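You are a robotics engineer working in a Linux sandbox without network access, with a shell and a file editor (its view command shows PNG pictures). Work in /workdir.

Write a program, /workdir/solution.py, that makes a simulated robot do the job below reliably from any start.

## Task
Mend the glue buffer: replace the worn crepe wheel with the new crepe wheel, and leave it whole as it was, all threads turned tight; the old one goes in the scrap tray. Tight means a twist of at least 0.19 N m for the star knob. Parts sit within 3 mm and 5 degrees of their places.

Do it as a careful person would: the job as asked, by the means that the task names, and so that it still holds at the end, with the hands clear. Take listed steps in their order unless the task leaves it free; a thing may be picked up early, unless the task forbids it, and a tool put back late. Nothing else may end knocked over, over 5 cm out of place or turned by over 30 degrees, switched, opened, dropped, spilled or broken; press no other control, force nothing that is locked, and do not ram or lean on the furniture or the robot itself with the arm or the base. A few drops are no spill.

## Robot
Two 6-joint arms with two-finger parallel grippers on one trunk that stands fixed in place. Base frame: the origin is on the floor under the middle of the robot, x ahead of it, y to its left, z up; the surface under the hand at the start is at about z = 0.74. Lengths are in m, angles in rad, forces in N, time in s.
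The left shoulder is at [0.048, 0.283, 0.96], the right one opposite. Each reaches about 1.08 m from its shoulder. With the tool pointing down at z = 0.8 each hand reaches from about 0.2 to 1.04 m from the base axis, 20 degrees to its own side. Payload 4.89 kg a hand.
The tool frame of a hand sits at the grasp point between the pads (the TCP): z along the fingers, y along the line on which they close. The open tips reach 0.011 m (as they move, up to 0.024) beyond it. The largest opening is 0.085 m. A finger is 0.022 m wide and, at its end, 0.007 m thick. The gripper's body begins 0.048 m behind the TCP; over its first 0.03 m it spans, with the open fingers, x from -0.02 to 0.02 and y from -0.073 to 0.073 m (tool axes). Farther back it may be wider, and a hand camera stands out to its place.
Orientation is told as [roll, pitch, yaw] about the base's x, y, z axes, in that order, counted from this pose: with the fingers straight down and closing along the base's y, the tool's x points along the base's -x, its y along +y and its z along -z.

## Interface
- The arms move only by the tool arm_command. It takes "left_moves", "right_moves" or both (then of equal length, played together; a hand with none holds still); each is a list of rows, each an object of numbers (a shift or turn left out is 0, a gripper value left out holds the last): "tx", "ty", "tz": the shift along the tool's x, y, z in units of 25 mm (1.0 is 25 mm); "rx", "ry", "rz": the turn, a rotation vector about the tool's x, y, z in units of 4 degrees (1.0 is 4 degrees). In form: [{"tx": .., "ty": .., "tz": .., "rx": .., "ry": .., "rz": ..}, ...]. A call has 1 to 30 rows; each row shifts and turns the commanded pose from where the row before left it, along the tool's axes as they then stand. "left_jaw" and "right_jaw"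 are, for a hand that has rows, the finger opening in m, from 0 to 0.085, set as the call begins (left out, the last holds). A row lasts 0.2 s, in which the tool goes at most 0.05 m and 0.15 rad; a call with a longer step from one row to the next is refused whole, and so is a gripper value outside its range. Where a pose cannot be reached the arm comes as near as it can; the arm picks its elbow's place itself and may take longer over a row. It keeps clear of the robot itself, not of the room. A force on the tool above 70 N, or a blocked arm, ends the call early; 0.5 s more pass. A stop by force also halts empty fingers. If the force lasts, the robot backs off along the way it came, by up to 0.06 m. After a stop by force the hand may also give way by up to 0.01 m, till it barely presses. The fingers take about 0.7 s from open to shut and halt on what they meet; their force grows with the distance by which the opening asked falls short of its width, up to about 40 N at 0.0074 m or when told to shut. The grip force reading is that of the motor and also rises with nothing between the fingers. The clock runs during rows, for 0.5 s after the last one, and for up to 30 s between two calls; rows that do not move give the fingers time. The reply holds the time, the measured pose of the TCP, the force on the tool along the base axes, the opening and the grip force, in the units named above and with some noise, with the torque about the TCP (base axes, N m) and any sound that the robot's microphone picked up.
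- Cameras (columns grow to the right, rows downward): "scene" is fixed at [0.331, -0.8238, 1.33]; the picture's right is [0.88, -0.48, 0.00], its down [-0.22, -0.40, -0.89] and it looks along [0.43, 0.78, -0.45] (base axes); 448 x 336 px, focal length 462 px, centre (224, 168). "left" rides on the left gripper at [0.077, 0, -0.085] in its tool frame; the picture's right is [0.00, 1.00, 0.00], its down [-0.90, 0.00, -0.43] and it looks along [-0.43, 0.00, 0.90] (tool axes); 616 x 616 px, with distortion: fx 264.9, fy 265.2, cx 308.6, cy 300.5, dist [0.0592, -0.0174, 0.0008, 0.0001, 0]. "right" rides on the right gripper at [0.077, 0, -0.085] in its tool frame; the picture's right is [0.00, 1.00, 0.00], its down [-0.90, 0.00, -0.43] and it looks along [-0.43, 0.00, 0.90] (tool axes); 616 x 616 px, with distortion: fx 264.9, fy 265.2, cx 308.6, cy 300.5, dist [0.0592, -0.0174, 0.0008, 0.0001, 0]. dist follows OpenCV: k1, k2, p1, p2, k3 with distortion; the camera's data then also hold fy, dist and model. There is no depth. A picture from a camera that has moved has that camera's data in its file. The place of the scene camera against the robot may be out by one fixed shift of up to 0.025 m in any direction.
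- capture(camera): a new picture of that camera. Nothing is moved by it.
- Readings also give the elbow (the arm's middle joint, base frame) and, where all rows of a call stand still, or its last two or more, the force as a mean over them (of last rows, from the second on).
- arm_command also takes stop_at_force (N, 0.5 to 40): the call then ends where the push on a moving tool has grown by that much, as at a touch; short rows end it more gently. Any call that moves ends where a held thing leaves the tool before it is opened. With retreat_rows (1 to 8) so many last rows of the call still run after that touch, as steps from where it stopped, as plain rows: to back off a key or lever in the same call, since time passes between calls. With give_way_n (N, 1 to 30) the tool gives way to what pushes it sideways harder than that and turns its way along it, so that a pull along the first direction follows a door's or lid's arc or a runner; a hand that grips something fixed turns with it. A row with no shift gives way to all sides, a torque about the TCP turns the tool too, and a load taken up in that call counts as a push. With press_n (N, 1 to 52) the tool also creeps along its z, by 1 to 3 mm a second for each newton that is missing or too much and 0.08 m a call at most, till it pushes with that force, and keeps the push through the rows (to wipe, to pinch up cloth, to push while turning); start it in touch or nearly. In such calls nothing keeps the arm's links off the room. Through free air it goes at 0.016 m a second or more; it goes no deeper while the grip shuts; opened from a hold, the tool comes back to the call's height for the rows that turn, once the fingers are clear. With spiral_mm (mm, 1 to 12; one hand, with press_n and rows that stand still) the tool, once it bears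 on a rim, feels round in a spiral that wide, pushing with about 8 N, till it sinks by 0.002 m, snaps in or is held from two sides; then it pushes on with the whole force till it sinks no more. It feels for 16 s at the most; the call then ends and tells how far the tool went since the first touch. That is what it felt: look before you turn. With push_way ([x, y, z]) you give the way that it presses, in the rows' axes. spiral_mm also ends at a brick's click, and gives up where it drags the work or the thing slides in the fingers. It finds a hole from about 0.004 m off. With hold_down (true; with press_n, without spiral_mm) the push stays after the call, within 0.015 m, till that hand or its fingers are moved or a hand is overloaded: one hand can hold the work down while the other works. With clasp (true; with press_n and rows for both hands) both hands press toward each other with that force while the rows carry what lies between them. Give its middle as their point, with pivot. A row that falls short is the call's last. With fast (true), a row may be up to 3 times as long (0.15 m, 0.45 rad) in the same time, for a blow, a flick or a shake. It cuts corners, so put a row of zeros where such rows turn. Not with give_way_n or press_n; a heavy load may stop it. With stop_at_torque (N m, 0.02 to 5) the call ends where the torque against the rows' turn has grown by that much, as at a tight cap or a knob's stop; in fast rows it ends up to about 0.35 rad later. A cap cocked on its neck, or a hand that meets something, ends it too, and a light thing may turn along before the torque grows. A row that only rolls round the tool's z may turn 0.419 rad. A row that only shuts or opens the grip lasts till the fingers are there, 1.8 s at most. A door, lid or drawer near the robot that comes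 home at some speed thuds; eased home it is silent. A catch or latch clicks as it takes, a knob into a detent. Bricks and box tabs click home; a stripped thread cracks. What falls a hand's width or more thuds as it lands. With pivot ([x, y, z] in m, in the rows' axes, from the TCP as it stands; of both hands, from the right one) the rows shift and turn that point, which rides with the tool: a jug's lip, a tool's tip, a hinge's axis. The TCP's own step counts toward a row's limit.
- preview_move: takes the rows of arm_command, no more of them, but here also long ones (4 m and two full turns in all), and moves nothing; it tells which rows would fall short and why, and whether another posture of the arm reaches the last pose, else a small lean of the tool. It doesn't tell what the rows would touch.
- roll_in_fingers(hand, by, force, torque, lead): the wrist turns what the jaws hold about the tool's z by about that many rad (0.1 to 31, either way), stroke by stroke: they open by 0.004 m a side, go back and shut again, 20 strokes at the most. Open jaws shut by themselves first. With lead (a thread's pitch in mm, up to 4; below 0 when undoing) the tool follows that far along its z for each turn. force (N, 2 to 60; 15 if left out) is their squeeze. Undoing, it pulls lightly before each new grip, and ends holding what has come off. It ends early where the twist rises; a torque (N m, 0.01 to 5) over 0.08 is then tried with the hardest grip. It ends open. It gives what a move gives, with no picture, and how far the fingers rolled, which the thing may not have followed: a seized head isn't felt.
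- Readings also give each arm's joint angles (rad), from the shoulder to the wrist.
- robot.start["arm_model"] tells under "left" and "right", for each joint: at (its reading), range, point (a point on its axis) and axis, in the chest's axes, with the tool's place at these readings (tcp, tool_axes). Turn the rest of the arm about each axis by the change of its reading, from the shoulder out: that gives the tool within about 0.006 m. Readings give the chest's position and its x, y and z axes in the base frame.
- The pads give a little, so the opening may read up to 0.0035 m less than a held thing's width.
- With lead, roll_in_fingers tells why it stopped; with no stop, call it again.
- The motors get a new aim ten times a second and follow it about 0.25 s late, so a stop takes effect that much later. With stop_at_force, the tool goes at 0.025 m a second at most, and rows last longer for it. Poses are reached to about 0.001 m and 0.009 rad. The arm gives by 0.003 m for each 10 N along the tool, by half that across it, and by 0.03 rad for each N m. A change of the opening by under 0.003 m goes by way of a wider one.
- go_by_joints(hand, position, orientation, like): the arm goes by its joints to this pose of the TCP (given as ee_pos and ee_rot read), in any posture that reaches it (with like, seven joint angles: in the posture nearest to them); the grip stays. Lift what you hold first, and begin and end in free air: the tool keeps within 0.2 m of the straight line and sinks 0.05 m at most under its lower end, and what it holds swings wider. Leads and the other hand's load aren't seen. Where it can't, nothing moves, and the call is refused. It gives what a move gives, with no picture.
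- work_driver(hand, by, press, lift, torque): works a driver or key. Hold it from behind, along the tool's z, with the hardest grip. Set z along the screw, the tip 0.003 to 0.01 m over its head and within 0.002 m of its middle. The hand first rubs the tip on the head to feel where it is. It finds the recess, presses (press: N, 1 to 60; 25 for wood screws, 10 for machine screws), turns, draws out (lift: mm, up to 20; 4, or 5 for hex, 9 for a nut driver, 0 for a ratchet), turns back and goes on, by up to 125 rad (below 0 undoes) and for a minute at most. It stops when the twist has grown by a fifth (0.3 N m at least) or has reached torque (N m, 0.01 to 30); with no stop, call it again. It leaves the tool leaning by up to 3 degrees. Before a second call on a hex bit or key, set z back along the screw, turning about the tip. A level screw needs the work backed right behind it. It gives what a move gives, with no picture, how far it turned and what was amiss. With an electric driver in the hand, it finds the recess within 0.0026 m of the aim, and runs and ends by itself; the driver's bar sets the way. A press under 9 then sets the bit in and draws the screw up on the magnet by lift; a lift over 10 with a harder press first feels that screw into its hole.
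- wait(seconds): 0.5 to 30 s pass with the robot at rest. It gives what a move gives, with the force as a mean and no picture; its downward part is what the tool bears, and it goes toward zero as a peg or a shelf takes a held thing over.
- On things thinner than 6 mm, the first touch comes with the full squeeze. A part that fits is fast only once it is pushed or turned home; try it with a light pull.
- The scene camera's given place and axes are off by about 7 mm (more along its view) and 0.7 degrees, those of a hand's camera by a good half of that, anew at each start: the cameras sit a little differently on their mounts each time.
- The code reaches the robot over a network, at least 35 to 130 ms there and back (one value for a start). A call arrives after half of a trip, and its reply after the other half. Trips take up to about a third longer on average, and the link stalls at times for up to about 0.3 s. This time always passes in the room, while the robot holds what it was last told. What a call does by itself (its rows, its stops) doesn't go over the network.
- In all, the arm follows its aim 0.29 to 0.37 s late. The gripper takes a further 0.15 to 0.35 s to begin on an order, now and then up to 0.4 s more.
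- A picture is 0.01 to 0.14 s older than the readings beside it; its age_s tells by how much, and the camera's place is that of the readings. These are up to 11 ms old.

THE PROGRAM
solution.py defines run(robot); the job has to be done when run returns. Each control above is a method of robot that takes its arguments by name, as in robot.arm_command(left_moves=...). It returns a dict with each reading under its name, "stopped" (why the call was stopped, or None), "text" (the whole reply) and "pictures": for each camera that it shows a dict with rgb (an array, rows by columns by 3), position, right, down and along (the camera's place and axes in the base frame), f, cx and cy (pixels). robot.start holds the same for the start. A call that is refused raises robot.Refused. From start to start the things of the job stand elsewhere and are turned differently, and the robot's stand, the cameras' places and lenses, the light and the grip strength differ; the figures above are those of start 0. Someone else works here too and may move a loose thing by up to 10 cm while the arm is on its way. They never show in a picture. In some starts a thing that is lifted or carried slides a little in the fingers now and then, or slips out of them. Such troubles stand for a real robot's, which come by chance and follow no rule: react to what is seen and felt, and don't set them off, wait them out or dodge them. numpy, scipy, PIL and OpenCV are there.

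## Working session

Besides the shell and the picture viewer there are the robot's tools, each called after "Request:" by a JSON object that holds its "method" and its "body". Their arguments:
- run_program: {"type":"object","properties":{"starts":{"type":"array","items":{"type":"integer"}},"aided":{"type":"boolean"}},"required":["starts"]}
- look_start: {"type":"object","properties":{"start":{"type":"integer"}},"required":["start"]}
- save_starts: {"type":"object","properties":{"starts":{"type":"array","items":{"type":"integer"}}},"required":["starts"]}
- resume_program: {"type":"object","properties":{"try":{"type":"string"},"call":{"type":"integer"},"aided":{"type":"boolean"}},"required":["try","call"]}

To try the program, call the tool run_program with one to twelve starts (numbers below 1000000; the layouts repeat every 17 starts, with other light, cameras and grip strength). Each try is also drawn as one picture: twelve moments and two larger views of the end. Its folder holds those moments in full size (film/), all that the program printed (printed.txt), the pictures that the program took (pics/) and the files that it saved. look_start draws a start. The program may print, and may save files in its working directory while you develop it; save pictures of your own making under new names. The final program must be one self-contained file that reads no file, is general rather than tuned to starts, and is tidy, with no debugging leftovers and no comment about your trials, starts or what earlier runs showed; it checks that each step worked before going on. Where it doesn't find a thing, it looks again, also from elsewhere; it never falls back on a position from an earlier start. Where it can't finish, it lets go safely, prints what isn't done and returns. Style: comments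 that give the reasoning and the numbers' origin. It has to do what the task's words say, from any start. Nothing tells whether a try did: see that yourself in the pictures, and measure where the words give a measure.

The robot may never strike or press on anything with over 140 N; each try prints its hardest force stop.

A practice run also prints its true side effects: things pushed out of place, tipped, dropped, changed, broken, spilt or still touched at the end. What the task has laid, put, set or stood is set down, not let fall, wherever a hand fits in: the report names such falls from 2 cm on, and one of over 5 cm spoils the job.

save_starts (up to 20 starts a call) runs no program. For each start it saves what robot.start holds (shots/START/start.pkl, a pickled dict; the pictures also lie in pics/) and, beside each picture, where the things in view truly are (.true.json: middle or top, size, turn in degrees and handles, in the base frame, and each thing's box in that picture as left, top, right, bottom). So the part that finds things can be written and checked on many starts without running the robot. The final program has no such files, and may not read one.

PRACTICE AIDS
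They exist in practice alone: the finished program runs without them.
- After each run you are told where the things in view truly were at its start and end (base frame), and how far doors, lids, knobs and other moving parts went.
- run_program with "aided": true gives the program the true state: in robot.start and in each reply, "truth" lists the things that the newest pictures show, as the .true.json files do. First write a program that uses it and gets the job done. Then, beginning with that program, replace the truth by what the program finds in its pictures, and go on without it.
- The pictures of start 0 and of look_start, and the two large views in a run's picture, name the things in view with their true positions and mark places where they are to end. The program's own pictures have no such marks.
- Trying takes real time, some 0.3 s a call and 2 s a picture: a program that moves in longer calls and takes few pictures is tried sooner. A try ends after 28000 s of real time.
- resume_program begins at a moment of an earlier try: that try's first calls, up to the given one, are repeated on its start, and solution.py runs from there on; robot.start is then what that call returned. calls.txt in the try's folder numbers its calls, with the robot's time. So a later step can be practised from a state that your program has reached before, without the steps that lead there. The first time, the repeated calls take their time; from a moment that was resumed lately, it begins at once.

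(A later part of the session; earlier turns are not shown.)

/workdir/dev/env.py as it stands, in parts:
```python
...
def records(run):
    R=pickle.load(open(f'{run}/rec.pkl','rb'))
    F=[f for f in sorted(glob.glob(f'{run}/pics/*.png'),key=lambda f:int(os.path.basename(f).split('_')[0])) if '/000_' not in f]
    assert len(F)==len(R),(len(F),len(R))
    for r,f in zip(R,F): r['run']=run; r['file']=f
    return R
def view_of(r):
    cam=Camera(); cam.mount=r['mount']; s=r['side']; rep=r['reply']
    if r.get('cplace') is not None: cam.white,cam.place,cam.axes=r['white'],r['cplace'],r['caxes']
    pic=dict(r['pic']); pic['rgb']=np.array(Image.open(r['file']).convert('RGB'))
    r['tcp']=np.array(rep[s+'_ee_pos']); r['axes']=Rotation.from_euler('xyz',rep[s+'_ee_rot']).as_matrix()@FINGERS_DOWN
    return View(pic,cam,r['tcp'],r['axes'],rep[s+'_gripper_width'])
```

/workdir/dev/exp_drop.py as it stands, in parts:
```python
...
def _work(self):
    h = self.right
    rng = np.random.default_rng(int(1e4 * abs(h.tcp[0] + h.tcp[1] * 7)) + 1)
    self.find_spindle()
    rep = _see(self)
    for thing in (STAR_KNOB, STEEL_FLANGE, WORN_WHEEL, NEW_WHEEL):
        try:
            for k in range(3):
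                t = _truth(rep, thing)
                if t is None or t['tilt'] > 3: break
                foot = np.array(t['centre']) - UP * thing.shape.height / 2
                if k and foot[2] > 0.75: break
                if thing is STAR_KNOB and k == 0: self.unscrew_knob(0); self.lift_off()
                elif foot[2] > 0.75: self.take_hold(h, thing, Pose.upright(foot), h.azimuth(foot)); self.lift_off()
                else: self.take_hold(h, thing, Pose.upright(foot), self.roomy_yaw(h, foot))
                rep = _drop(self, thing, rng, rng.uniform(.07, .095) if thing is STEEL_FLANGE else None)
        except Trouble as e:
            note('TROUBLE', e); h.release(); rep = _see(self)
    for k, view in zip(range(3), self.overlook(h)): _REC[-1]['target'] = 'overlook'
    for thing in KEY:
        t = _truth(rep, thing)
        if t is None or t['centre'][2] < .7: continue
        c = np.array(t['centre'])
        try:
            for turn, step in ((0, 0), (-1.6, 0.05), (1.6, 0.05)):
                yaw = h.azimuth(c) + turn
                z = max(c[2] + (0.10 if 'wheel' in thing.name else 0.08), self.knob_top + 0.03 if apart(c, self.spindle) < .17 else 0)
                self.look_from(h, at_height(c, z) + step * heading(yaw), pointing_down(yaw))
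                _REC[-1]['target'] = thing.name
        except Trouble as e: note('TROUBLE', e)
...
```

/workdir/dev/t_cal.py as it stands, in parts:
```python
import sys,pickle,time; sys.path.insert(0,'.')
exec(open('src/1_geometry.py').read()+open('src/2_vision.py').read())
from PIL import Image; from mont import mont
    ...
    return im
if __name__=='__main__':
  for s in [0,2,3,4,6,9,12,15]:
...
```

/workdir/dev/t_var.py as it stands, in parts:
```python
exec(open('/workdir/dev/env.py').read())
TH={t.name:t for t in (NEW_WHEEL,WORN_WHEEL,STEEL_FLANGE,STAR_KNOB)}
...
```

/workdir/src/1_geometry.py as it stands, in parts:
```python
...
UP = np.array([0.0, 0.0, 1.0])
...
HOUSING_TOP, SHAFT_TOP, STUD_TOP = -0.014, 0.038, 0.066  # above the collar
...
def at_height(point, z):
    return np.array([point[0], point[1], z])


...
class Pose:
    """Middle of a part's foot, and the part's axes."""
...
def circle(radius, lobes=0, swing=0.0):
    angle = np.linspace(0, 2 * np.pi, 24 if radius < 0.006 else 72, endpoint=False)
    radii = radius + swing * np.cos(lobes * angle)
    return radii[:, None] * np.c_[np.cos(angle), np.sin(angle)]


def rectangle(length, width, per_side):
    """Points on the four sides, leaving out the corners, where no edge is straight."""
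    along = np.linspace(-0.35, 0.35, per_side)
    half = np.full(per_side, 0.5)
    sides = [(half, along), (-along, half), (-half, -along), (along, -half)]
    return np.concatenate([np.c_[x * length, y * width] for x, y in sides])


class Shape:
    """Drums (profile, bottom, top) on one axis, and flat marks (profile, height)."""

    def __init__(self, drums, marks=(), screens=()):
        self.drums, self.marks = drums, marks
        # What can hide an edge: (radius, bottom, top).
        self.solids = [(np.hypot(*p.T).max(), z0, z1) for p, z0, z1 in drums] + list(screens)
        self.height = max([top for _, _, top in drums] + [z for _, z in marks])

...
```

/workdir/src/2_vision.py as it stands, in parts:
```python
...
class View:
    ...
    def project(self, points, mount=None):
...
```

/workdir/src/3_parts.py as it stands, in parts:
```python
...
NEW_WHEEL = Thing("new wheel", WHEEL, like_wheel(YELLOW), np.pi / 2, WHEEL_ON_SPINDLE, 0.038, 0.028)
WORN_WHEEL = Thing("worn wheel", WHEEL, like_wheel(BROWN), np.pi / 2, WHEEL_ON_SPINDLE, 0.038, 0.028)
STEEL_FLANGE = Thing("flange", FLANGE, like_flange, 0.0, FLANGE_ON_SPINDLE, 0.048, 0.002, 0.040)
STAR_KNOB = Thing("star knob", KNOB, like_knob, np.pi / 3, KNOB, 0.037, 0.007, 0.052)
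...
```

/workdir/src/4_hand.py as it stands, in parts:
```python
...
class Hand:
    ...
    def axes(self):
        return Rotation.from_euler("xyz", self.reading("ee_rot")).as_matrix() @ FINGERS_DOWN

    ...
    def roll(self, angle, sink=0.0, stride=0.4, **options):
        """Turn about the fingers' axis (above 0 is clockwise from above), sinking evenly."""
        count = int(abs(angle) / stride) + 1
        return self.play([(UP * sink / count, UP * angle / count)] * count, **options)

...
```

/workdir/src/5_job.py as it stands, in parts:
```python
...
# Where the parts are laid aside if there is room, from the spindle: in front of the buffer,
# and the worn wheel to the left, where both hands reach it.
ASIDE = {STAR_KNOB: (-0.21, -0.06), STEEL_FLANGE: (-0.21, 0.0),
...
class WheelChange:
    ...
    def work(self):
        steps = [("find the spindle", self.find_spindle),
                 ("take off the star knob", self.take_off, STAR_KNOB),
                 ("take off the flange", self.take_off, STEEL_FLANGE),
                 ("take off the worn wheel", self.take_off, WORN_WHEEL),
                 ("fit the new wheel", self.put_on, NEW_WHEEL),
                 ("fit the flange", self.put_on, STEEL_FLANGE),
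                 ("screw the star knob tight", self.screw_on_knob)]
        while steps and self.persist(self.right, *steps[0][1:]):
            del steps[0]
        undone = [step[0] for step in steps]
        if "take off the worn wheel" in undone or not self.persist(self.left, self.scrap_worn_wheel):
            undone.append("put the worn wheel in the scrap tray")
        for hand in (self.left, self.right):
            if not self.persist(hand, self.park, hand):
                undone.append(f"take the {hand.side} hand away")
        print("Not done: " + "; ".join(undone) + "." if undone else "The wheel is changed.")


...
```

Request:
{"method": "run_program", "body": {"starts": [23,24,25,26,27,28,29,30,31,32], "aided": true}}

```text
start 23: the program ran to its end; ended at 433 s after 195 calls; force stops 0; side effects: buffer new was dropped, not set down; buffer worn was dropped, not set down; buffer flange was dropped, not set down; picture: runs/019_start23/film.png
truly, at the start (base frame, m): new crepe wheel middle [0.504, -0.08, 0.76], turned -32.0 degrees; steel flange middle [0.75, 0.0, 0.886], turned -90.0 degrees; star knob middle [0.75, 0.0, 0.904], turned -90.0 degrees; worn crepe wheel middle [0.75, 0.0, 0.86], turned -90.0 degrees; scrap tray top [0.652, 0.323, 0.744], turned -59.0 degrees; scrap tray middle [0.652, 0.323, 0.757], turned -59.0 degrees
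truly, at the end (base frame, m): new crepe wheel middle [0.718, -0.214, 0.76], turned -94.0 degrees; steel flange middle [0.627, -0.074, 0.746], turned -60.0 degrees; star knob middle [0.572, -0.081, 0.758], turned 70.0 degrees; worn crepe wheel middle [0.7, -0.009, 0.867], turned -62.0 degrees; scrap tray top [0.652, 0.323, 0.744], turned -59.0 degrees; felt wheel middle [0.78, -0.37, 0.76], turned -80.0 degrees; leaflet middle [1.02, -0.144, 0.873], turned -80.0 degrees

start 24: the program ran to its end; ended at 404 s after 186 calls; force stops 0; side effects: none; picture: runs/019_start24/film.png
truly, at the start (base frame, m): new crepe wheel middle [0.738, -0.228, 0.76], turned -85.0 degrees; steel flange middle [0.75, -0.05, 0.886], turned -90.0 degrees; star knob middle [0.75, -0.05, 0.904], turned -90.0 degrees; worn crepe wheel middle [0.75, -0.05, 0.86], turned -90.0 degrees; scrap tray top [0.785, 0.353, 0.744], turned -103.0 degrees
truly, at the end (base frame, m): new crepe wheel middle [0.686, -0.196, 0.763], turned 65.0 degrees; steel flange middle [0.503, -0.062, 0.746], turned -101.0 degrees; star knob middle [0.637, -0.02, 0.752], turned -39.0 degrees; worn crepe wheel middle [0.75, -0.05, 0.86], turned -89.0 degrees; scrap tray top [0.785, 0.353, 0.744], turned -103.0 degrees; felt wheel middle [0.78, -0.42, 0.76], turned -80.0 degrees; leaflet middle [0.971, -0.392, 0.873], turned -93.0 degrees

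start 25: the program ran to its end; ended at 275 s after 133 calls; force stops 0; side effects: buffer knob on the floor; picture: runs/019_start25/film.png
truly, at the start (base frame, m): new crepe wheel middle [0.793, -0.207, 0.76], turned 41.0 degrees; steel flange middle [0.8, 0.0, 0.886], turned -90.0 degrees; star knob middle [0.8, 0.0, 0.904], turned -90.0 degrees; worn crepe wheel middle [0.8, 0.0, 0.86], turned -90.0 degrees; scrap tray top [0.895, 0.286, 0.744], turned -75.0 degrees
truly, at the end (base frame, m): new crepe wheel middle [0.699, -0.137, 0.766], turned 163.0 degrees; steel flange middle [0.8, 0.0, 0.886], turned -92.0 degrees; star knob middle [-0.588, -0.573, 0.012], turned 153.0 degrees; worn crepe wheel middle [0.8, 0.0, 0.86], turned -90.0 degrees; scrap tray top [0.895, 0.286, 0.744], turned -75.0 degrees; felt wheel middle [0.83, -0.37, 0.76], turned -80.0 degrees; scrap tray middle [0.895, 0.286, 0.757], turned -75.0 degrees; leaflet middle [1.11, -0.244, 0.873], turned -89.0 degrees

start 26: the program ran to its end; ended at 290 s after 146 calls; force stops 0; side effects: buffer new on the floor; buffer knob on the floor; buffer worn was dropped, not set down; buffer flange was dropped, not set down; picture: runs/019_start26/film.png
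truly, at the start (base frame, m): new crepe wheel middle [0.591, -0.425, 0.76], turned -89.0 degrees; steel flange middle [0.75, -0.15, 0.886], turned -90.0 degrees; star knob middle [0.75, -0.15, 0.904], turned -90.0 degrees; worn crepe wheel middle [0.75, -0.15, 0.86], turned -90.0 degrees; scrap tray top [0.805, 0.189, 0.744], turned -115.0 degrees
truly, at the end (base frame, m): new crepe wheel middle [-1.199, 1.63, 0.02], turned -142.0 degrees; steel flange middle [0.609, -0.17, 0.746], turned -55.0 degrees; star knob middle [0.085, -0.374, 0.015], turned -133.0 degrees; worn crepe wheel middle [0.619, -0.154, 0.772], turned -82.0 degrees; scrap tray top [0.805, 0.189, 0.744], turned -115.0 degrees; scrap tray middle [0.805, 0.189, 0.757], turned -115.0 degrees

start 27: the program ran to its end; ended at 372 s after 176 calls; force stops 0; side effects: buffer worn on the floor; buffer worn was dropped, not set down; buffer flange was dropped, not set down; picture: runs/019_start27/film.png
truly, at the start (base frame, m): new crepe wheel middle [0.821, -0.236, 0.76], turned -59.0 degrees; steel flange middle [0.8, 0.0, 0.886], turned -90.0 degrees; star knob middle [0.8, 0.0, 0.904], turned -90.0 degrees; worn crepe wheel middle [0.8, 0.0, 0.86], turned -90.0 degrees; scrap tray top [0.775, 0.29, 0.744], turned -125.0 degrees
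truly, at the end (base frame, m): new crepe wheel middle [0.775, -0.059, 0.848], turned -46.0 degrees; steel flange middle [0.671, 0.013, 0.746], turned -44.0 degrees; star knob middle [0.692, 0.119, 0.758], turned 65.0 degrees; worn crepe wheel middle [0.354, 0.579, 0.02], turned 34.0 degrees; scrap tray top [0.775, 0.29, 0.744], turned -125.0 degrees; scrap tray middle [0.775, 0.29, 0.757], turned -125.0 degrees; leaflet middle [1.069, -0.246, 0.873], turned -87.0 degrees; felt wheel middle [0.83, -0.37, 0.76], turned -80.0 degrees

start 28: the program ran to its end; ended at 372 s after 176 calls; force stops 0; side effects: buffer worn was dropped, not set down; picture: runs/019_start28/film.png
truly, at the start (base frame, m): new crepe wheel middle [0.51, -0.43, 0.76], turned 61.0 degrees; steel flange middle [0.7, -0.1, 0.886], turned -90.0 degrees; star knob middle [0.7, -0.1, 0.904], turned -90.0 degrees; worn crepe wheel middle [0.7, -0.1, 0.86], turned -90.0 degrees; scrap tray top [0.631, 0.195, 0.744], turned -115.0 degrees; scrap tray middle [0.631, 0.195, 0.757], turned -115.0 degrees
truly, at the end (base frame, m): new crepe wheel middle [0.652, -0.186, 0.845], turned 94.0 degrees; steel flange middle [0.55, -0.071, 0.746], turned -102.0 degrees; star knob middle [0.668, -0.406, 0.752], turned -77.0 degrees; worn crepe wheel middle [0.375, -0.137, 0.76], turned -54.0 degrees; scrap tray top [0.631, 0.195, 0.744], turned -115.0 degrees; scrap tray middle [0.631, 0.195, 0.757], turned -115.0 degrees; felt wheel middle [0.73, -0.47, 0.76], turned -80.0 degrees; leaflet middle [0.959, -0.389, 0.873], turned -79.0 degrees

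start 29: the program ran to its end; ended at 368 s after 161 calls; force stops 0; side effects: buffer worn was dropped, not set down; picture: runs/019_start29/film.png
truly, at the start (base frame, m): new crepe wheel middle [0.845, -0.323, 0.76], turned 34.0 degrees; steel flange middle [0.8, -0.1, 0.886], turned -90.0 degrees; star knob middle [0.8, -0.1, 0.904], turned -90.0 degrees; worn crepe wheel middle [0.8, -0.1, 0.86], turned -90.0 degrees; scrap tray top [0.888, 0.215, 0.744], turned -87.0 degrees
truly, at the end (base frame, m): new crepe wheel middle [0.713, -0.263, 0.782], turned 47.0 degrees; steel flange middle [0.53, 0.054, 0.746], turned -64.0 degrees; star knob middle [0.514, -0.167, 0.752], turned -135.0 degrees; worn crepe wheel middle [0.16, -0.11, 0.066], turned -93.0 degrees; scrap tray top [0.888, 0.215, 0.744], turned -87.0 degrees; felt wheel middle [0.83, -0.47, 0.76], turned -80.0 degrees; leaflet middle [1.096, -0.322, 0.873], turned -93.0 degrees

start 30: the program ran to its end; ended at 376 s after 176 calls; force stops 0; side effects: buffer worn was dropped, not set down; picture: runs/019_start30/film.png
truly, at the start (base frame, m): new crepe wheel middle [0.773, -0.197, 0.76], turned -130.0 degrees; steel flange middle [0.8, 0.0, 0.886], turned -90.0 degrees; star knob middle [0.8, 0.0, 0.904], turned -90.0 degrees; worn crepe wheel middle [0.8, 0.0, 0.86], turned -90.0 degrees; scrap tray top [0.703, 0.376, 0.744], turned -108.0 degrees
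truly, at the end (base frame, m): new crepe wheel middle [0.731, -0.081, 0.845], turned -131.0 degrees; steel flange middle [0.672, 0.02, 0.746], turned 95.0 degrees; star knob middle [0.546, -0.176, 0.752], turned 57.0 degrees; worn crepe wheel middle [0.55, -0.081, 0.782], turned 36.0 degrees; scrap tray top [0.703, 0.376, 0.744], turned -108.0 degrees; felt wheel middle [0.83, -0.37, 0.76], turned -80.0 degrees

start 31: the program ran to its end; ended at 412 s after 183 calls; force stops 0; side effects: buffer worn on the floor; buffer worn was dropped, not set down; buffer flange was dropped, not set down; picture: runs/019_start31/film.png
truly, at the start (base frame, m): new crepe wheel middle [0.733, -0.388, 0.76], turned 113.0 degrees; steel flange middle [0.75, -0.15, 0.886], turned -90.0 degrees; star knob middle [0.75, -0.15, 0.904], turned -90.0 degrees; worn crepe wheel middle [0.75, -0.15, 0.86], turned -90.0 degrees; scrap tray top [0.689, 0.218, 0.744], turned -113.0 degrees; scrap tray middle [0.689, 0.218, 0.757], turned -113.0 degrees
truly, at the end (base frame, m): new crepe wheel middle [0.78, -0.326, 0.76], turned -115.0 degrees; steel flange middle [0.639, -0.206, 0.746], turned -78.0 degrees; star knob middle [0.582, -0.197, 0.755], turned 59.0 degrees; worn crepe wheel middle [0.179, -0.217, 0.02], turned 88.0 degrees; scrap tray top [0.689, 0.218, 0.744], turned -113.0 degrees; leaflet middle [1.014, -0.319, 0.873], turned -82.0 degrees; felt wheel middle [0.78, -0.52, 0.76], turned -80.0 degrees

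start 32: the program ran to its end; ended at 281 s after 136 calls; force stops 0; side effects: buffer worn on the floor; buffer flange on the floor; buffer worn is still touched; buffer worn was dropped, not set down; picture: runs/019_start32/film.png
truly, at the start (base frame, m): new crepe wheel middle [0.646, -0.143, 0.76], turned 142.0 degrees; steel flange middle [0.8, 0.0, 0.886], turned -90.0 degrees; star knob middle [0.8, 0.0, 0.904], turned -90.0 degrees; worn crepe wheel middle [0.8, 0.0, 0.86], turned -90.0 degrees; scrap tray top [0.839, 0.333, 0.744], turned -97.0 degrees
truly, at the end (base frame, m): new crepe wheel middle [0.742, -0.222, 0.76], turned -143.0 degrees; star knob middle [0.694, -0.009, 0.758], turned 22.0 degrees; worn crepe wheel middle [0.178, 0.065, 0.072], turned 123.0 degrees; scrap tray top [0.839, 0.333, 0.744], turned -97.0 degrees; felt wheel middle [0.83, -0.37, 0.76], turned -80.0 degrees; leaflet middle [1.053, -0.335, 0.873], turned -100.0 degrees
```

```bash
cd /workdir && grep 'DROP\|TROUBLE' runs/019_*/log.txt | sed 's/runs.019_//; s/.log.txt:DROP//' | sort -k3,3 -k5,5n; cat > dev/t_odd.py <<'E'
exec(open('/workdir/dev/env.py').read())
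TH={t.name:t for t in (NEW_WHEEL,WORN_WHEEL,STEEL_FLANGE,STAR_KNOB)}
KEY={'new wheel':'new','worn wheel':'worn','flange':'steel','star knob':'star'}
def cases(pattern='/workdir/runs/019_*'):
    out=[]
    for run in sorted(glob.glob(pattern)):
        R=records(run)
        for name in TH:
            rs=[r for r in R if r.get('target')==name]
            if len(rs)<3: continue
            T=[t for r in rs for t in r['truth'] if t['name'].startswith(KEY[name])]
            if T: out.append(dict(run=run,thing=TH[name],recs=rs,truth=T[-1],over=[r for r in R if r.get('target')=='overlook'],spindle=rs[0]['spindle']))
    return out
def crop(v,c,half=70,z=2,label=None):
    u=np.clip(v.project(np.array(c)).astype(int),half,615-half)
    im=(255*(np.clip(v.rgb,0,255)/255)**.7).astype(np.uint8)[u[1]-half:u[1]+half,u[0]-half:u[0]+half]
    im=cv2.resize(im,(280,280),interpolation=cv2.INTER_CUBIC)
    if label: cv2.putText(im,label,(4,16),0,.5,(0,255,255),1)
    return im
if __name__=='__main__':
    C=cases()
    for name,out in (('star knob','a.png'),('wheel','b.png')):
        ims=[]
        for c in C:
            if name in c['thing'].name and c['truth']['tilt']>5:
                for r in c['recs'][:2]: ims.append(crop(view_of(r),c['truth']['centre'],45 if name=='star knob' else 85,label=f"{c['run'][-2:]} t{c['truth']['tilt']}"))
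        while len(ims)%6: ims.append(ims[0]*0)
        Image.fromarray(np.vstack([np.hstack(ims[i:i+6]) for i in range(0,len(ims),6)])).save(out)
E
python dev/t_odd.py
```

```text
start25/log.txt:TROUBLE the fingers missed the worn wheel
start25/log.txt:TROUBLE the flange slipped out of the fingers
start27/log.txt:TROUBLE something is in the right hand's way
start31/log.txt:TROUBLE something is in the right hand's way
start29 111 new r 0.005 a 249.234 -> [[-0.087  -0.1629  0.042 ] tilt 90]
start26 111 new r 0.013 a 214.590 -> [[-1.8429  1.3859 -0.698 ] tilt 90]
start24 121 new r 0.020 a 235.808 -> [[-0.032  -0.2038  0.02  ] tilt 0]
start23 139 new r 0.025 a 270.288 -> [[-0.0319 -0.214   0.02  ] tilt 180]
start24 112 new r 0.030 a 259.401 -> [[-0.152  -0.1218  0.02  ] tilt 0]
start28 111 new r 0.045 a 240.965 -> [[-0.048 -0.086  0.105] tilt 0]
start30 111 new r 0.050 a 229.234 -> [[-0.0689 -0.0809  0.105 ] tilt 0]
start25 101 new r 0.055 a 259.263 -> [[-0.1011 -0.1369  0.026 ] tilt 155]
start24 130 new r 0.064 a 237.412 -> [[-0.064  -0.1458  0.023 ] tilt 171]
start32 101 new r 0.071 a 232.484 -> [[-0.0579 -0.2219  0.02  ] tilt 180]
start27 126 new r 0.079 a 252.675 -> [[-0.0249 -0.0588  0.108 ] tilt 4]
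start31 133 new r 0.088 a 252.856 -> [[ 0.0301 -0.176   0.02  ] tilt 180]
start29/log.txt:TROUBLE the right hand does not reach [ 0.16 -0.11  0.12]
start24/log.txt:TROUBLE the star knob slipped out of the fingers
start30 72 star r 0.009 a 167.534 -> [[-0.1479  0.1741  0.012 ] tilt 0]
start25 72 star r 0.013 a 170.740 -> [[-1.3881 -0.5729 -0.728 ] tilt 180]
start23 72 star r 0.015 a 182.682 -> [[-0.0339 -0.56    0.012 ] tilt 0]
start26 72 star r 0.019 a 198.436 -> [[-0.6649 -0.2241 -0.725 ] tilt 44]
start32 72 star r 0.021 a 187.168 -> [[-0.0799 -0.0089  0.097 ] tilt 0]
start29 72 star r 0.031 a 204.139 -> [[-0.286  -0.0669  0.012 ] tilt 180]
start30 81 star r 0.051 a 180.096 -> [[-0.2539 -0.1759  0.012 ] tilt 180]
start24 72 star r 0.057 a 167.484 -> [[-0.114   0.0272  0.012 ] tilt 0]
start28 72 star r 0.059 a 180.747 -> [[-0.032 -0.306  0.012] tilt 180]
start23 81 star r 0.078 a 177.946 -> [[-0.1779 -0.081   0.018 ] tilt 90]
start31 72 star r 0.090 a 181.474 -> [[-0.1539  0.015   0.018 ] tilt 90]
start27 72 star r 0.094 a 146.475 -> [[-0.1079  0.1192  0.018 ] tilt 90]
start29 82 steel r 0.072 a 147.531 -> [[-0.27    0.1541  0.006 ] tilt 180]
start31 82 steel r 0.073 a 151.432 -> [[-0.1889  0.055   0.006 ] tilt 0]
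start26 83 steel r 0.074 a 151.120 -> [[-0.1359  0.0739  0.006 ] tilt 0]
start24 92 steel r 0.076 a 187.538 -> [[-0.247  -0.0118  0.006 ] tilt 180]
start27 82 steel r 0.076 a 176.654 -> [[-0.1369  0.0132  0.006 ] tilt 0]
start23 111 steel r 0.080 a 211.993 -> [[-0.1229 -0.074   0.006 ] tilt 0]
start30 92 steel r 0.080 a 213.372 -> [[-0.0819 -0.0529  0.091 ] tilt 0]
start27 101 steel r 0.083 a 178.120 -> [[-0.1289  0.0132  0.006 ] tilt 0]
start32 82 steel r 0.084 a 155.146 -> [[-0.4859  0.3981 -0.734 ] tilt 180]
start23 101 steel r 0.085 a 191.455 -> [[-0.1599 -0.029   0.006 ] tilt 0]
start23 91 steel r 0.086 a 162.081 -> [[-0.1489  0.049   0.006 ] tilt 0]
start26 92 steel r 0.089 a 173.026 -> [[-0.1479  0.0189  0.022 ] tilt 90]
start28 83 steel r 0.090 a 163.029 -> [[-0.15   0.029  0.006] tilt 180]
start31 90 steel r 0.090 a 203.179 -> [[-0.1109 -0.055   0.006 ] tilt 0]
start27 92 steel r 0.094 a 201.395 -> [[-0.1299 -0.0498  0.006 ] tilt 0]
start24/log.txt:TROUBLE the worn wheel slipped out of the fingers
start30 102 worn r 0.005 a 199.472 -> [[-0.2499 -0.0809  0.042 ] tilt 90]
start28 102 worn r 0.011 a 205.775 -> [[-0.325 -0.037  0.02 ] tilt 180]
start32 92 worn r 0.015 a 150.490 -> [[-0.6219  0.0641 -0.668 ] tilt 155]
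start31 115 worn r 0.022 a 185.755 -> [[-0.2549 -0.056   0.02  ] tilt 0]
start27 111 worn r 0.032 a 207.065 -> [[-0.4459  0.5792 -0.72  ] tilt 0]
start31 124 worn r 0.045 a 199.903 -> [[-0.5709 -0.067  -0.72  ] tilt 179]
start29 92 worn r 0.047 a 183.023 -> [[-0.64   -0.0109 -0.674 ] tilt 0]
start23 130 worn r 0.057 a 187.756 -> [[-0.0389 -0.031   0.127 ] tilt 90]
start28 93 worn r 0.066 a 162.377 -> [[-0.253  0.034  0.02 ] tilt 0]
start23 121 worn r 0.074 a 155.258 -> [[-0.2169  0.076   0.02  ] tilt 0]
start26 102 worn r 0.074 a 157.451 -> [[-0.1309 -0.0041  0.032 ] tilt 0]
start31 106 worn r 0.088 a 157.812 -> [[-0.3159  0.03    0.02  ] tilt 0]
```

View /workdir/a.png

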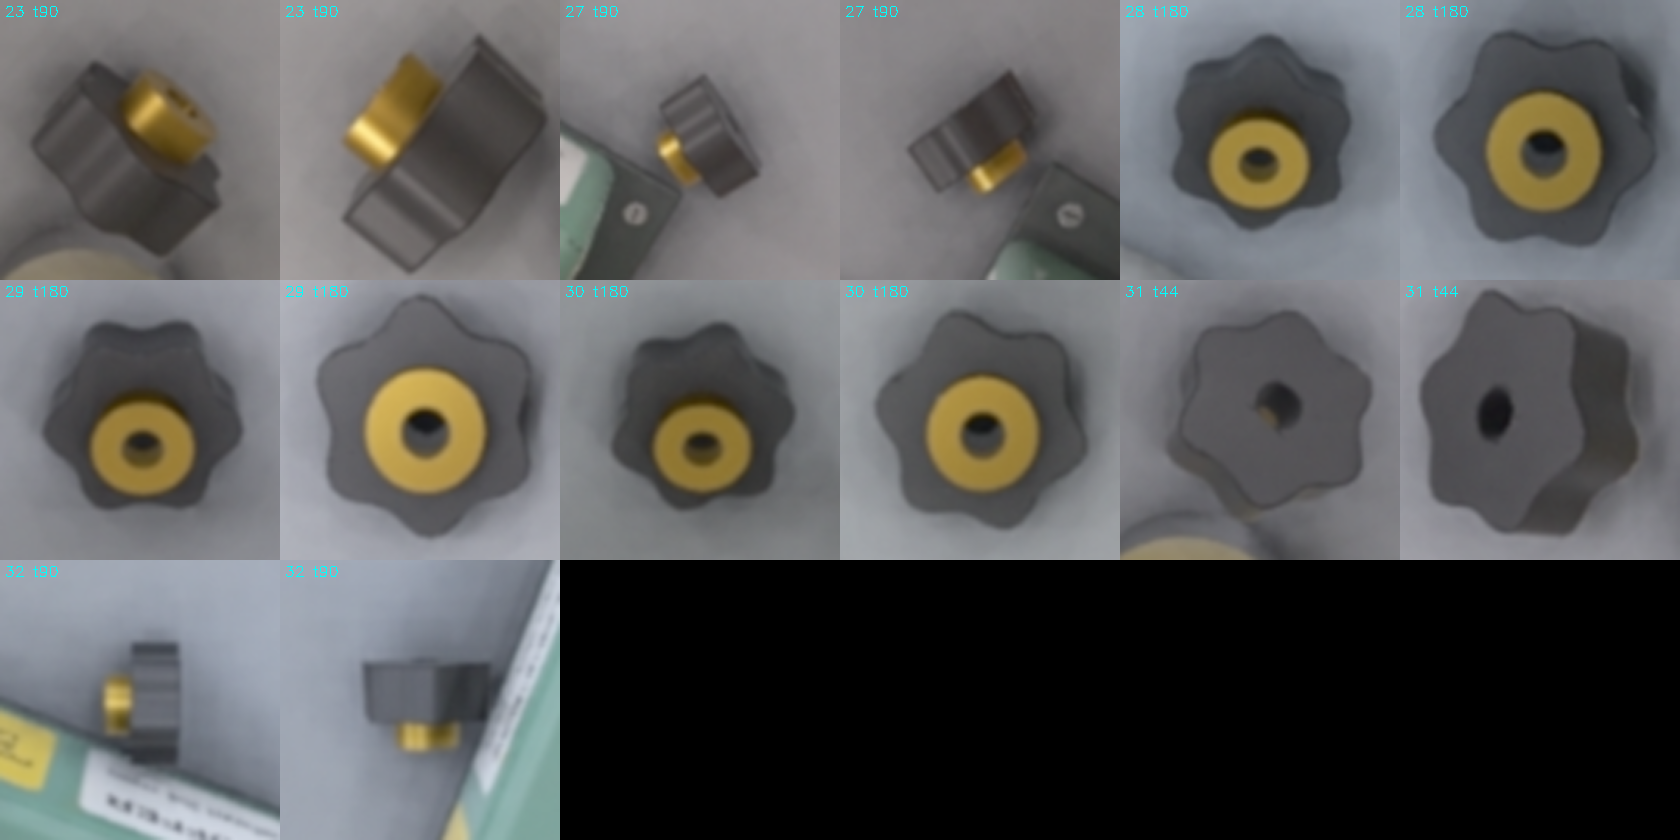

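View /workdir/b.png

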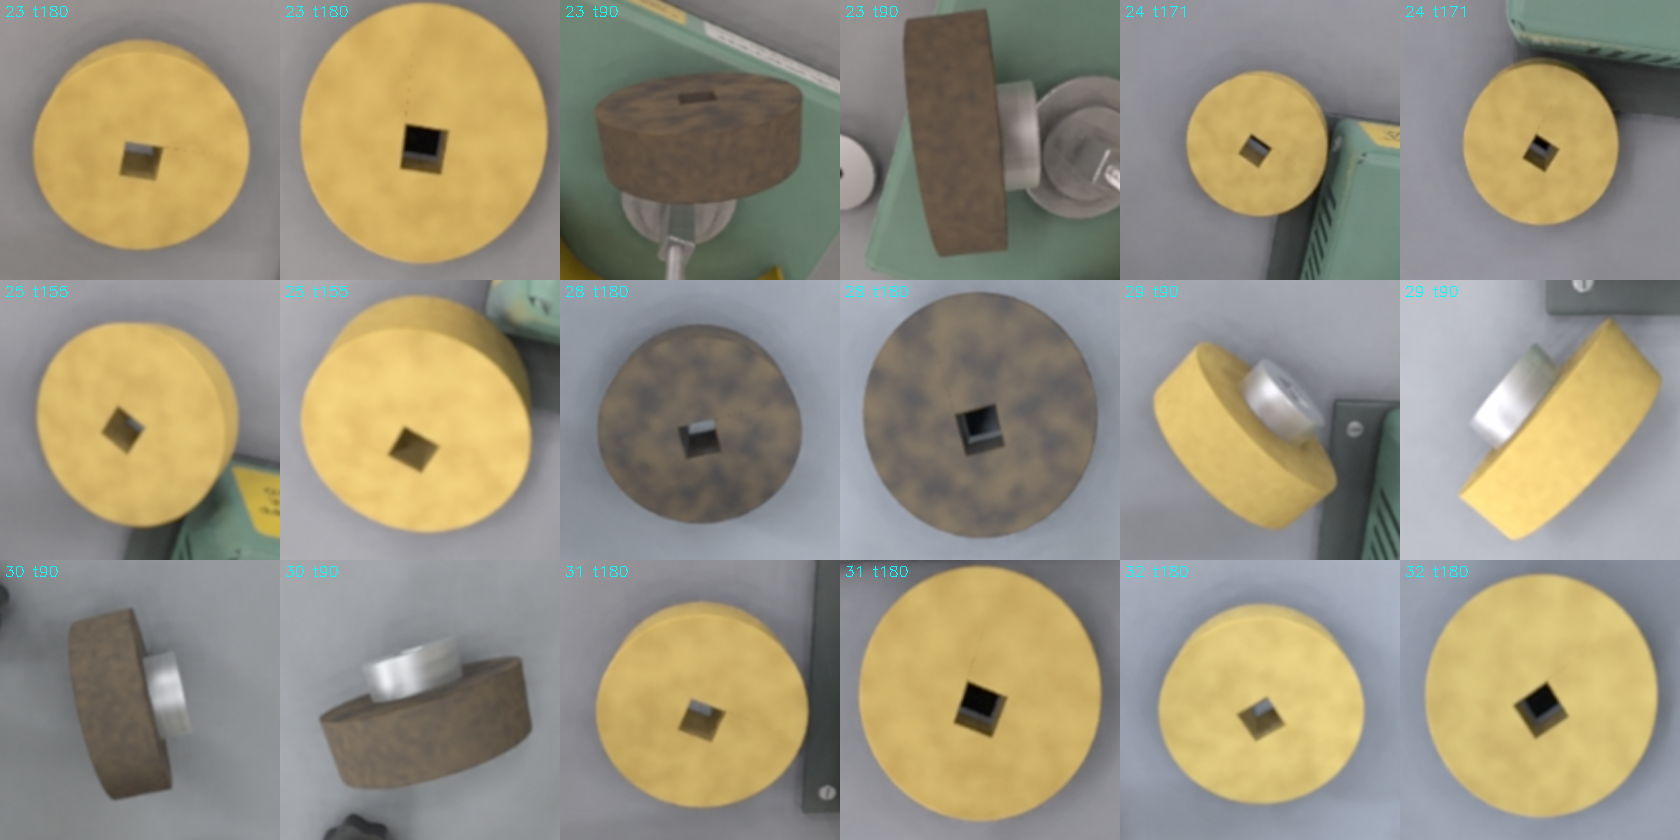

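```bash
cd /workdir && cp -r src dev/src_v2 && python - <<'E'
p='src/1_geometry.py'; s=open(p).read()
def sub(a,b,new):
    global s
    i=s.index(a); j=s.index(b,i) if b else len(s); s=s[:i]+new+s[j:]
sub("class Shape:",None,'''def tangents_of(profile):
    ahead = np.roll(profile, -1, axis=0) - profile
    behind = np.roll(ahead, 1, axis=0)
    # Beside the gap at a rectangle's corner, the shorter step gives the direction.
    ratio = np.hypot(*ahead.T)[:, None] / np.hypot(*behind.T)[:, None]
    tangents = ahead * (ratio < 1.4) + behind * (ratio > 1 / 1.4)
    return tangents / np.hypot(*tangents.T)[:, None]


class Shape:
    """Drums (profile, bottom, top) on one axis, and flat marks (profile, height)."""

    def __init__(self, drums, marks=(), screens=()):
        self.drums = drums
        # What can hide an edge: (radius, bottom, top).
        self.solids = [(np.hypot(*p.T).max(), z0, z1) for p, z0, z1 in drums] + list(screens)
        self.height = max(top for _, _, top in drums)
        # Each point of an edge, with its drum and that drum's extent from there along the axis.
        rims = [(p, z, k, z0 + z1 - 2 * z) for k, (p, z0, z1) in enumerate(drums) for z in (z0, z1)]
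        rims += [(p, z, -1, 0) for p, z in marks]
        table = np.concatenate([np.c_[p, tangents_of(p), np.tile(rest, (len(p), 1))] for p, *rest in rims])
        self.points, self.tangents = table[:, [0, 1, 4]], np.c_[table[:, 2:4], np.zeros(len(table))]
        self.owners, self.walls = table[:, 5], table[:, 6]

    def outline(self, eye):
        """Points and directions of the edges that show from eye, in the part's axes."""
        sight = eye - self.points
        # A rim on the far side shows only where its wall faces the eye and looks 2 mm wide or more.
        facing = self.tangents[:, 1] * sight[:, 0] - self.tangents[:, 0] * sight[:, 1]
        shows = (self.walls * sight[:, 2] <= 0) | (facing * abs(self.walls) > 0.002 * abs(sight[:, 2]))
        edges = [(self.points[shows], self.tangents[shows], self.owners[shows])]
        if np.hypot(*eye[:2]) > 1.5 * abs(eye[2]):  # from the side, the walls have outlines too
            for k, (profile, z0, z1) in enumerate(self.drums):
                aside = profile @ [eye[1], -eye[0]] / ((eye[:2] - profile) @ eye[:2])
                line = [(*profile[end], z) for end in (aside.argmin(), aside.argmax())
                        for z in np.linspace(z0 + 0.002, z1 - 0.002, 6)]
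                edges.append((line, np.tile(UP, (len(line), 1)), np.full(len(line), k)))
        points, tangents, owners = map(np.concatenate, zip(*edges))
        sight, shows = eye - points + 1e-9, np.ones(len(points), bool)
        nearest = -(points * sight)[:, :2].sum(1) / (sight[:, :2] ** 2).sum(1)
        for k, (radius, z0, z1) in enumerate(self.solids):
            # Where the line of sight enters and leaves the solid's layer, and how near it gets to the axis.
            enter, leave = np.sort([(z - points[:, 2]) / sight[:, 2] for z in (z0 + 1e-5, z1 - 1e-5)], axis=0)
            t = np.clip(nearest, np.maximum(enter, 0), leave)
            beside = np.hypot(*(points + t[:, None] * sight)[:, :2].T) > radius + 0.0005
            shows &= beside | (leave < 0) | (enter > 1) | (owners == k)
        return points[shows], tangents[shows]

    def base(self, pose):
        """The point under the part's middle, as low as the part reaches."""
        middle = pose.foot + pose.axes[:, 2] * self.height / 2
        return at_height(middle, pose.foot[2] + (self.points @ pose.axes[2]).min())

    def resting(self, base, axes):
        """The pose with these axes and this base."""
        return Pose(base - self.base(Pose(np.zeros(3), axes)), axes)


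# Sizes were measured on the parts; heights count from each part's foot.
RIM, HUB = (circle(0.0419), 0.0, 0.026), (circle(0.019), 0.026, 0.040)
DISC = (circle(0.0239), 0.0, 0.012)
STAR, BOSS = circle(0.0189, lobes=6, swing=0.0018), (circle(0.01), 0.0, 0.0072)
SQUARE = rectangle(0.0147, 0.0147, 8)
WHEEL = Shape([RIM, HUB], [(SQUARE, 0.0), (SQUARE, 0.040)])
FLANGE = Shape([DISC], [(circle(0.0045), 0.0), (circle(0.0045), 0.012)])
KNOB = Shape([(STAR, 0.0072, 0.024), BOSS], [(circle(0.0044), 0.0), (circle(0.0044), 0.024)])
# On the spindle the stud hides some of the bore, and the gap round the shaft looks wider.
WHEEL_ON_SPINDLE = Shape([RIM, HUB], [(rectangle(0.015, 0.015, 8), 0.040)], [(0.004, SHAFT_TOP, STUD_TOP)])
FLANGE_ON_SPINDLE = Shape([DISC])
WHOLE_STACK = Shape([RIM, (STAR, 0.0592, 0.076)], [(circle(0.0044), 0.076)], [(0.024, 0.040, 0.052)])
''')
open(p,'w').write(s)
E
cat > dev/t_outline.py <<'E'
import glob,numpy as np,time
def load(d):
    g={}; exec(open(f'{d}/1_geometry.py').read(),g); return g
import sys,types
A=load('dev/src_v2'); B=load('src')
rng=np.random.default_rng(0)
for name in ('WHEEL','FLANGE','KNOB','WHEEL_ON_SPINDLE','WHOLE_STACK'):
    d=[]
    for _ in range(30):
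        eye=np.r_[rng.uniform(-.08,.08,2),rng.uniform(.12,.2)]
        a=A[name].outline(eye)[0]; b=B[name].outline(eye)[0]
        d.append((len(a),len(b)))
    t=time.time(); [B[name].outline(eye) for _ in range(100)]; print(name,d[:10],(time.time()-t)*10,'ms')
E
python dev/t_outline.py
cat > dev/t_fl.py <<'E'
exec(open('/workdir/dev/t_odd.py').read().split("if __name__")[0])
ims=[]
for c in cases():
    if c['thing'].name=='flange':
        for r in c['recs'][:2]: ims.append(crop(view_of(r),c['truth']['centre'],55,label=f"{c['run'][-2:]} t{c['truth']['tilt']}"))
for r in records('runs/016_start19'):
    T=[t for t in r['truth'] if t['name'].startswith('steel') and t['tilt']==90]
    if T and len(ims)<24: ims.append(crop(view_of(r),T[0]['centre'],45,label='edge'))
while len(ims)%6: ims.append(ims[0]*0)
Image.fromarray(np.vstack([np.hstack(ims[i:i+6]) for i in range(0,len(ims),6)])).save('a.png')
E
python dev/t_fl.py
```

```text
WHEEL [(192, 192), (221, 221), (183, 183), (224, 224), (224, 224), (218, 218), (183, 183), (210, 210), (176, 176), (219, 219)] 0.563662052154541 ms
FLANGE [(122, 122), (118, 118), (118, 118), (106, 106), (118, 118), (96, 96), (116, 116), (119, 119), (96, 96), (120, 120)] 0.2659416198730469 ms
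KNOB [(121, 121), (114, 114), (118, 118), (113, 113), (116, 116), (120, 120), (121, 121), (117, 117), (96, 96), (119, 119)] 0.4749107360839844 ms
WHEEL_ON_SPINDLE [(200, 200), (195, 195), (186, 186), (203, 203), (198, 198), (179, 179), (201, 201), (200, 200), (167, 167), (202, 202)] 0.6374168395996094 ms
WHOLE_STACK [(168, 168), (191, 191), (169, 169), (185, 185), (178, 178), (192, 192), (133, 133), (195, 195), (196, 196), (168, 168)] 0.5822873115539551 ms
```

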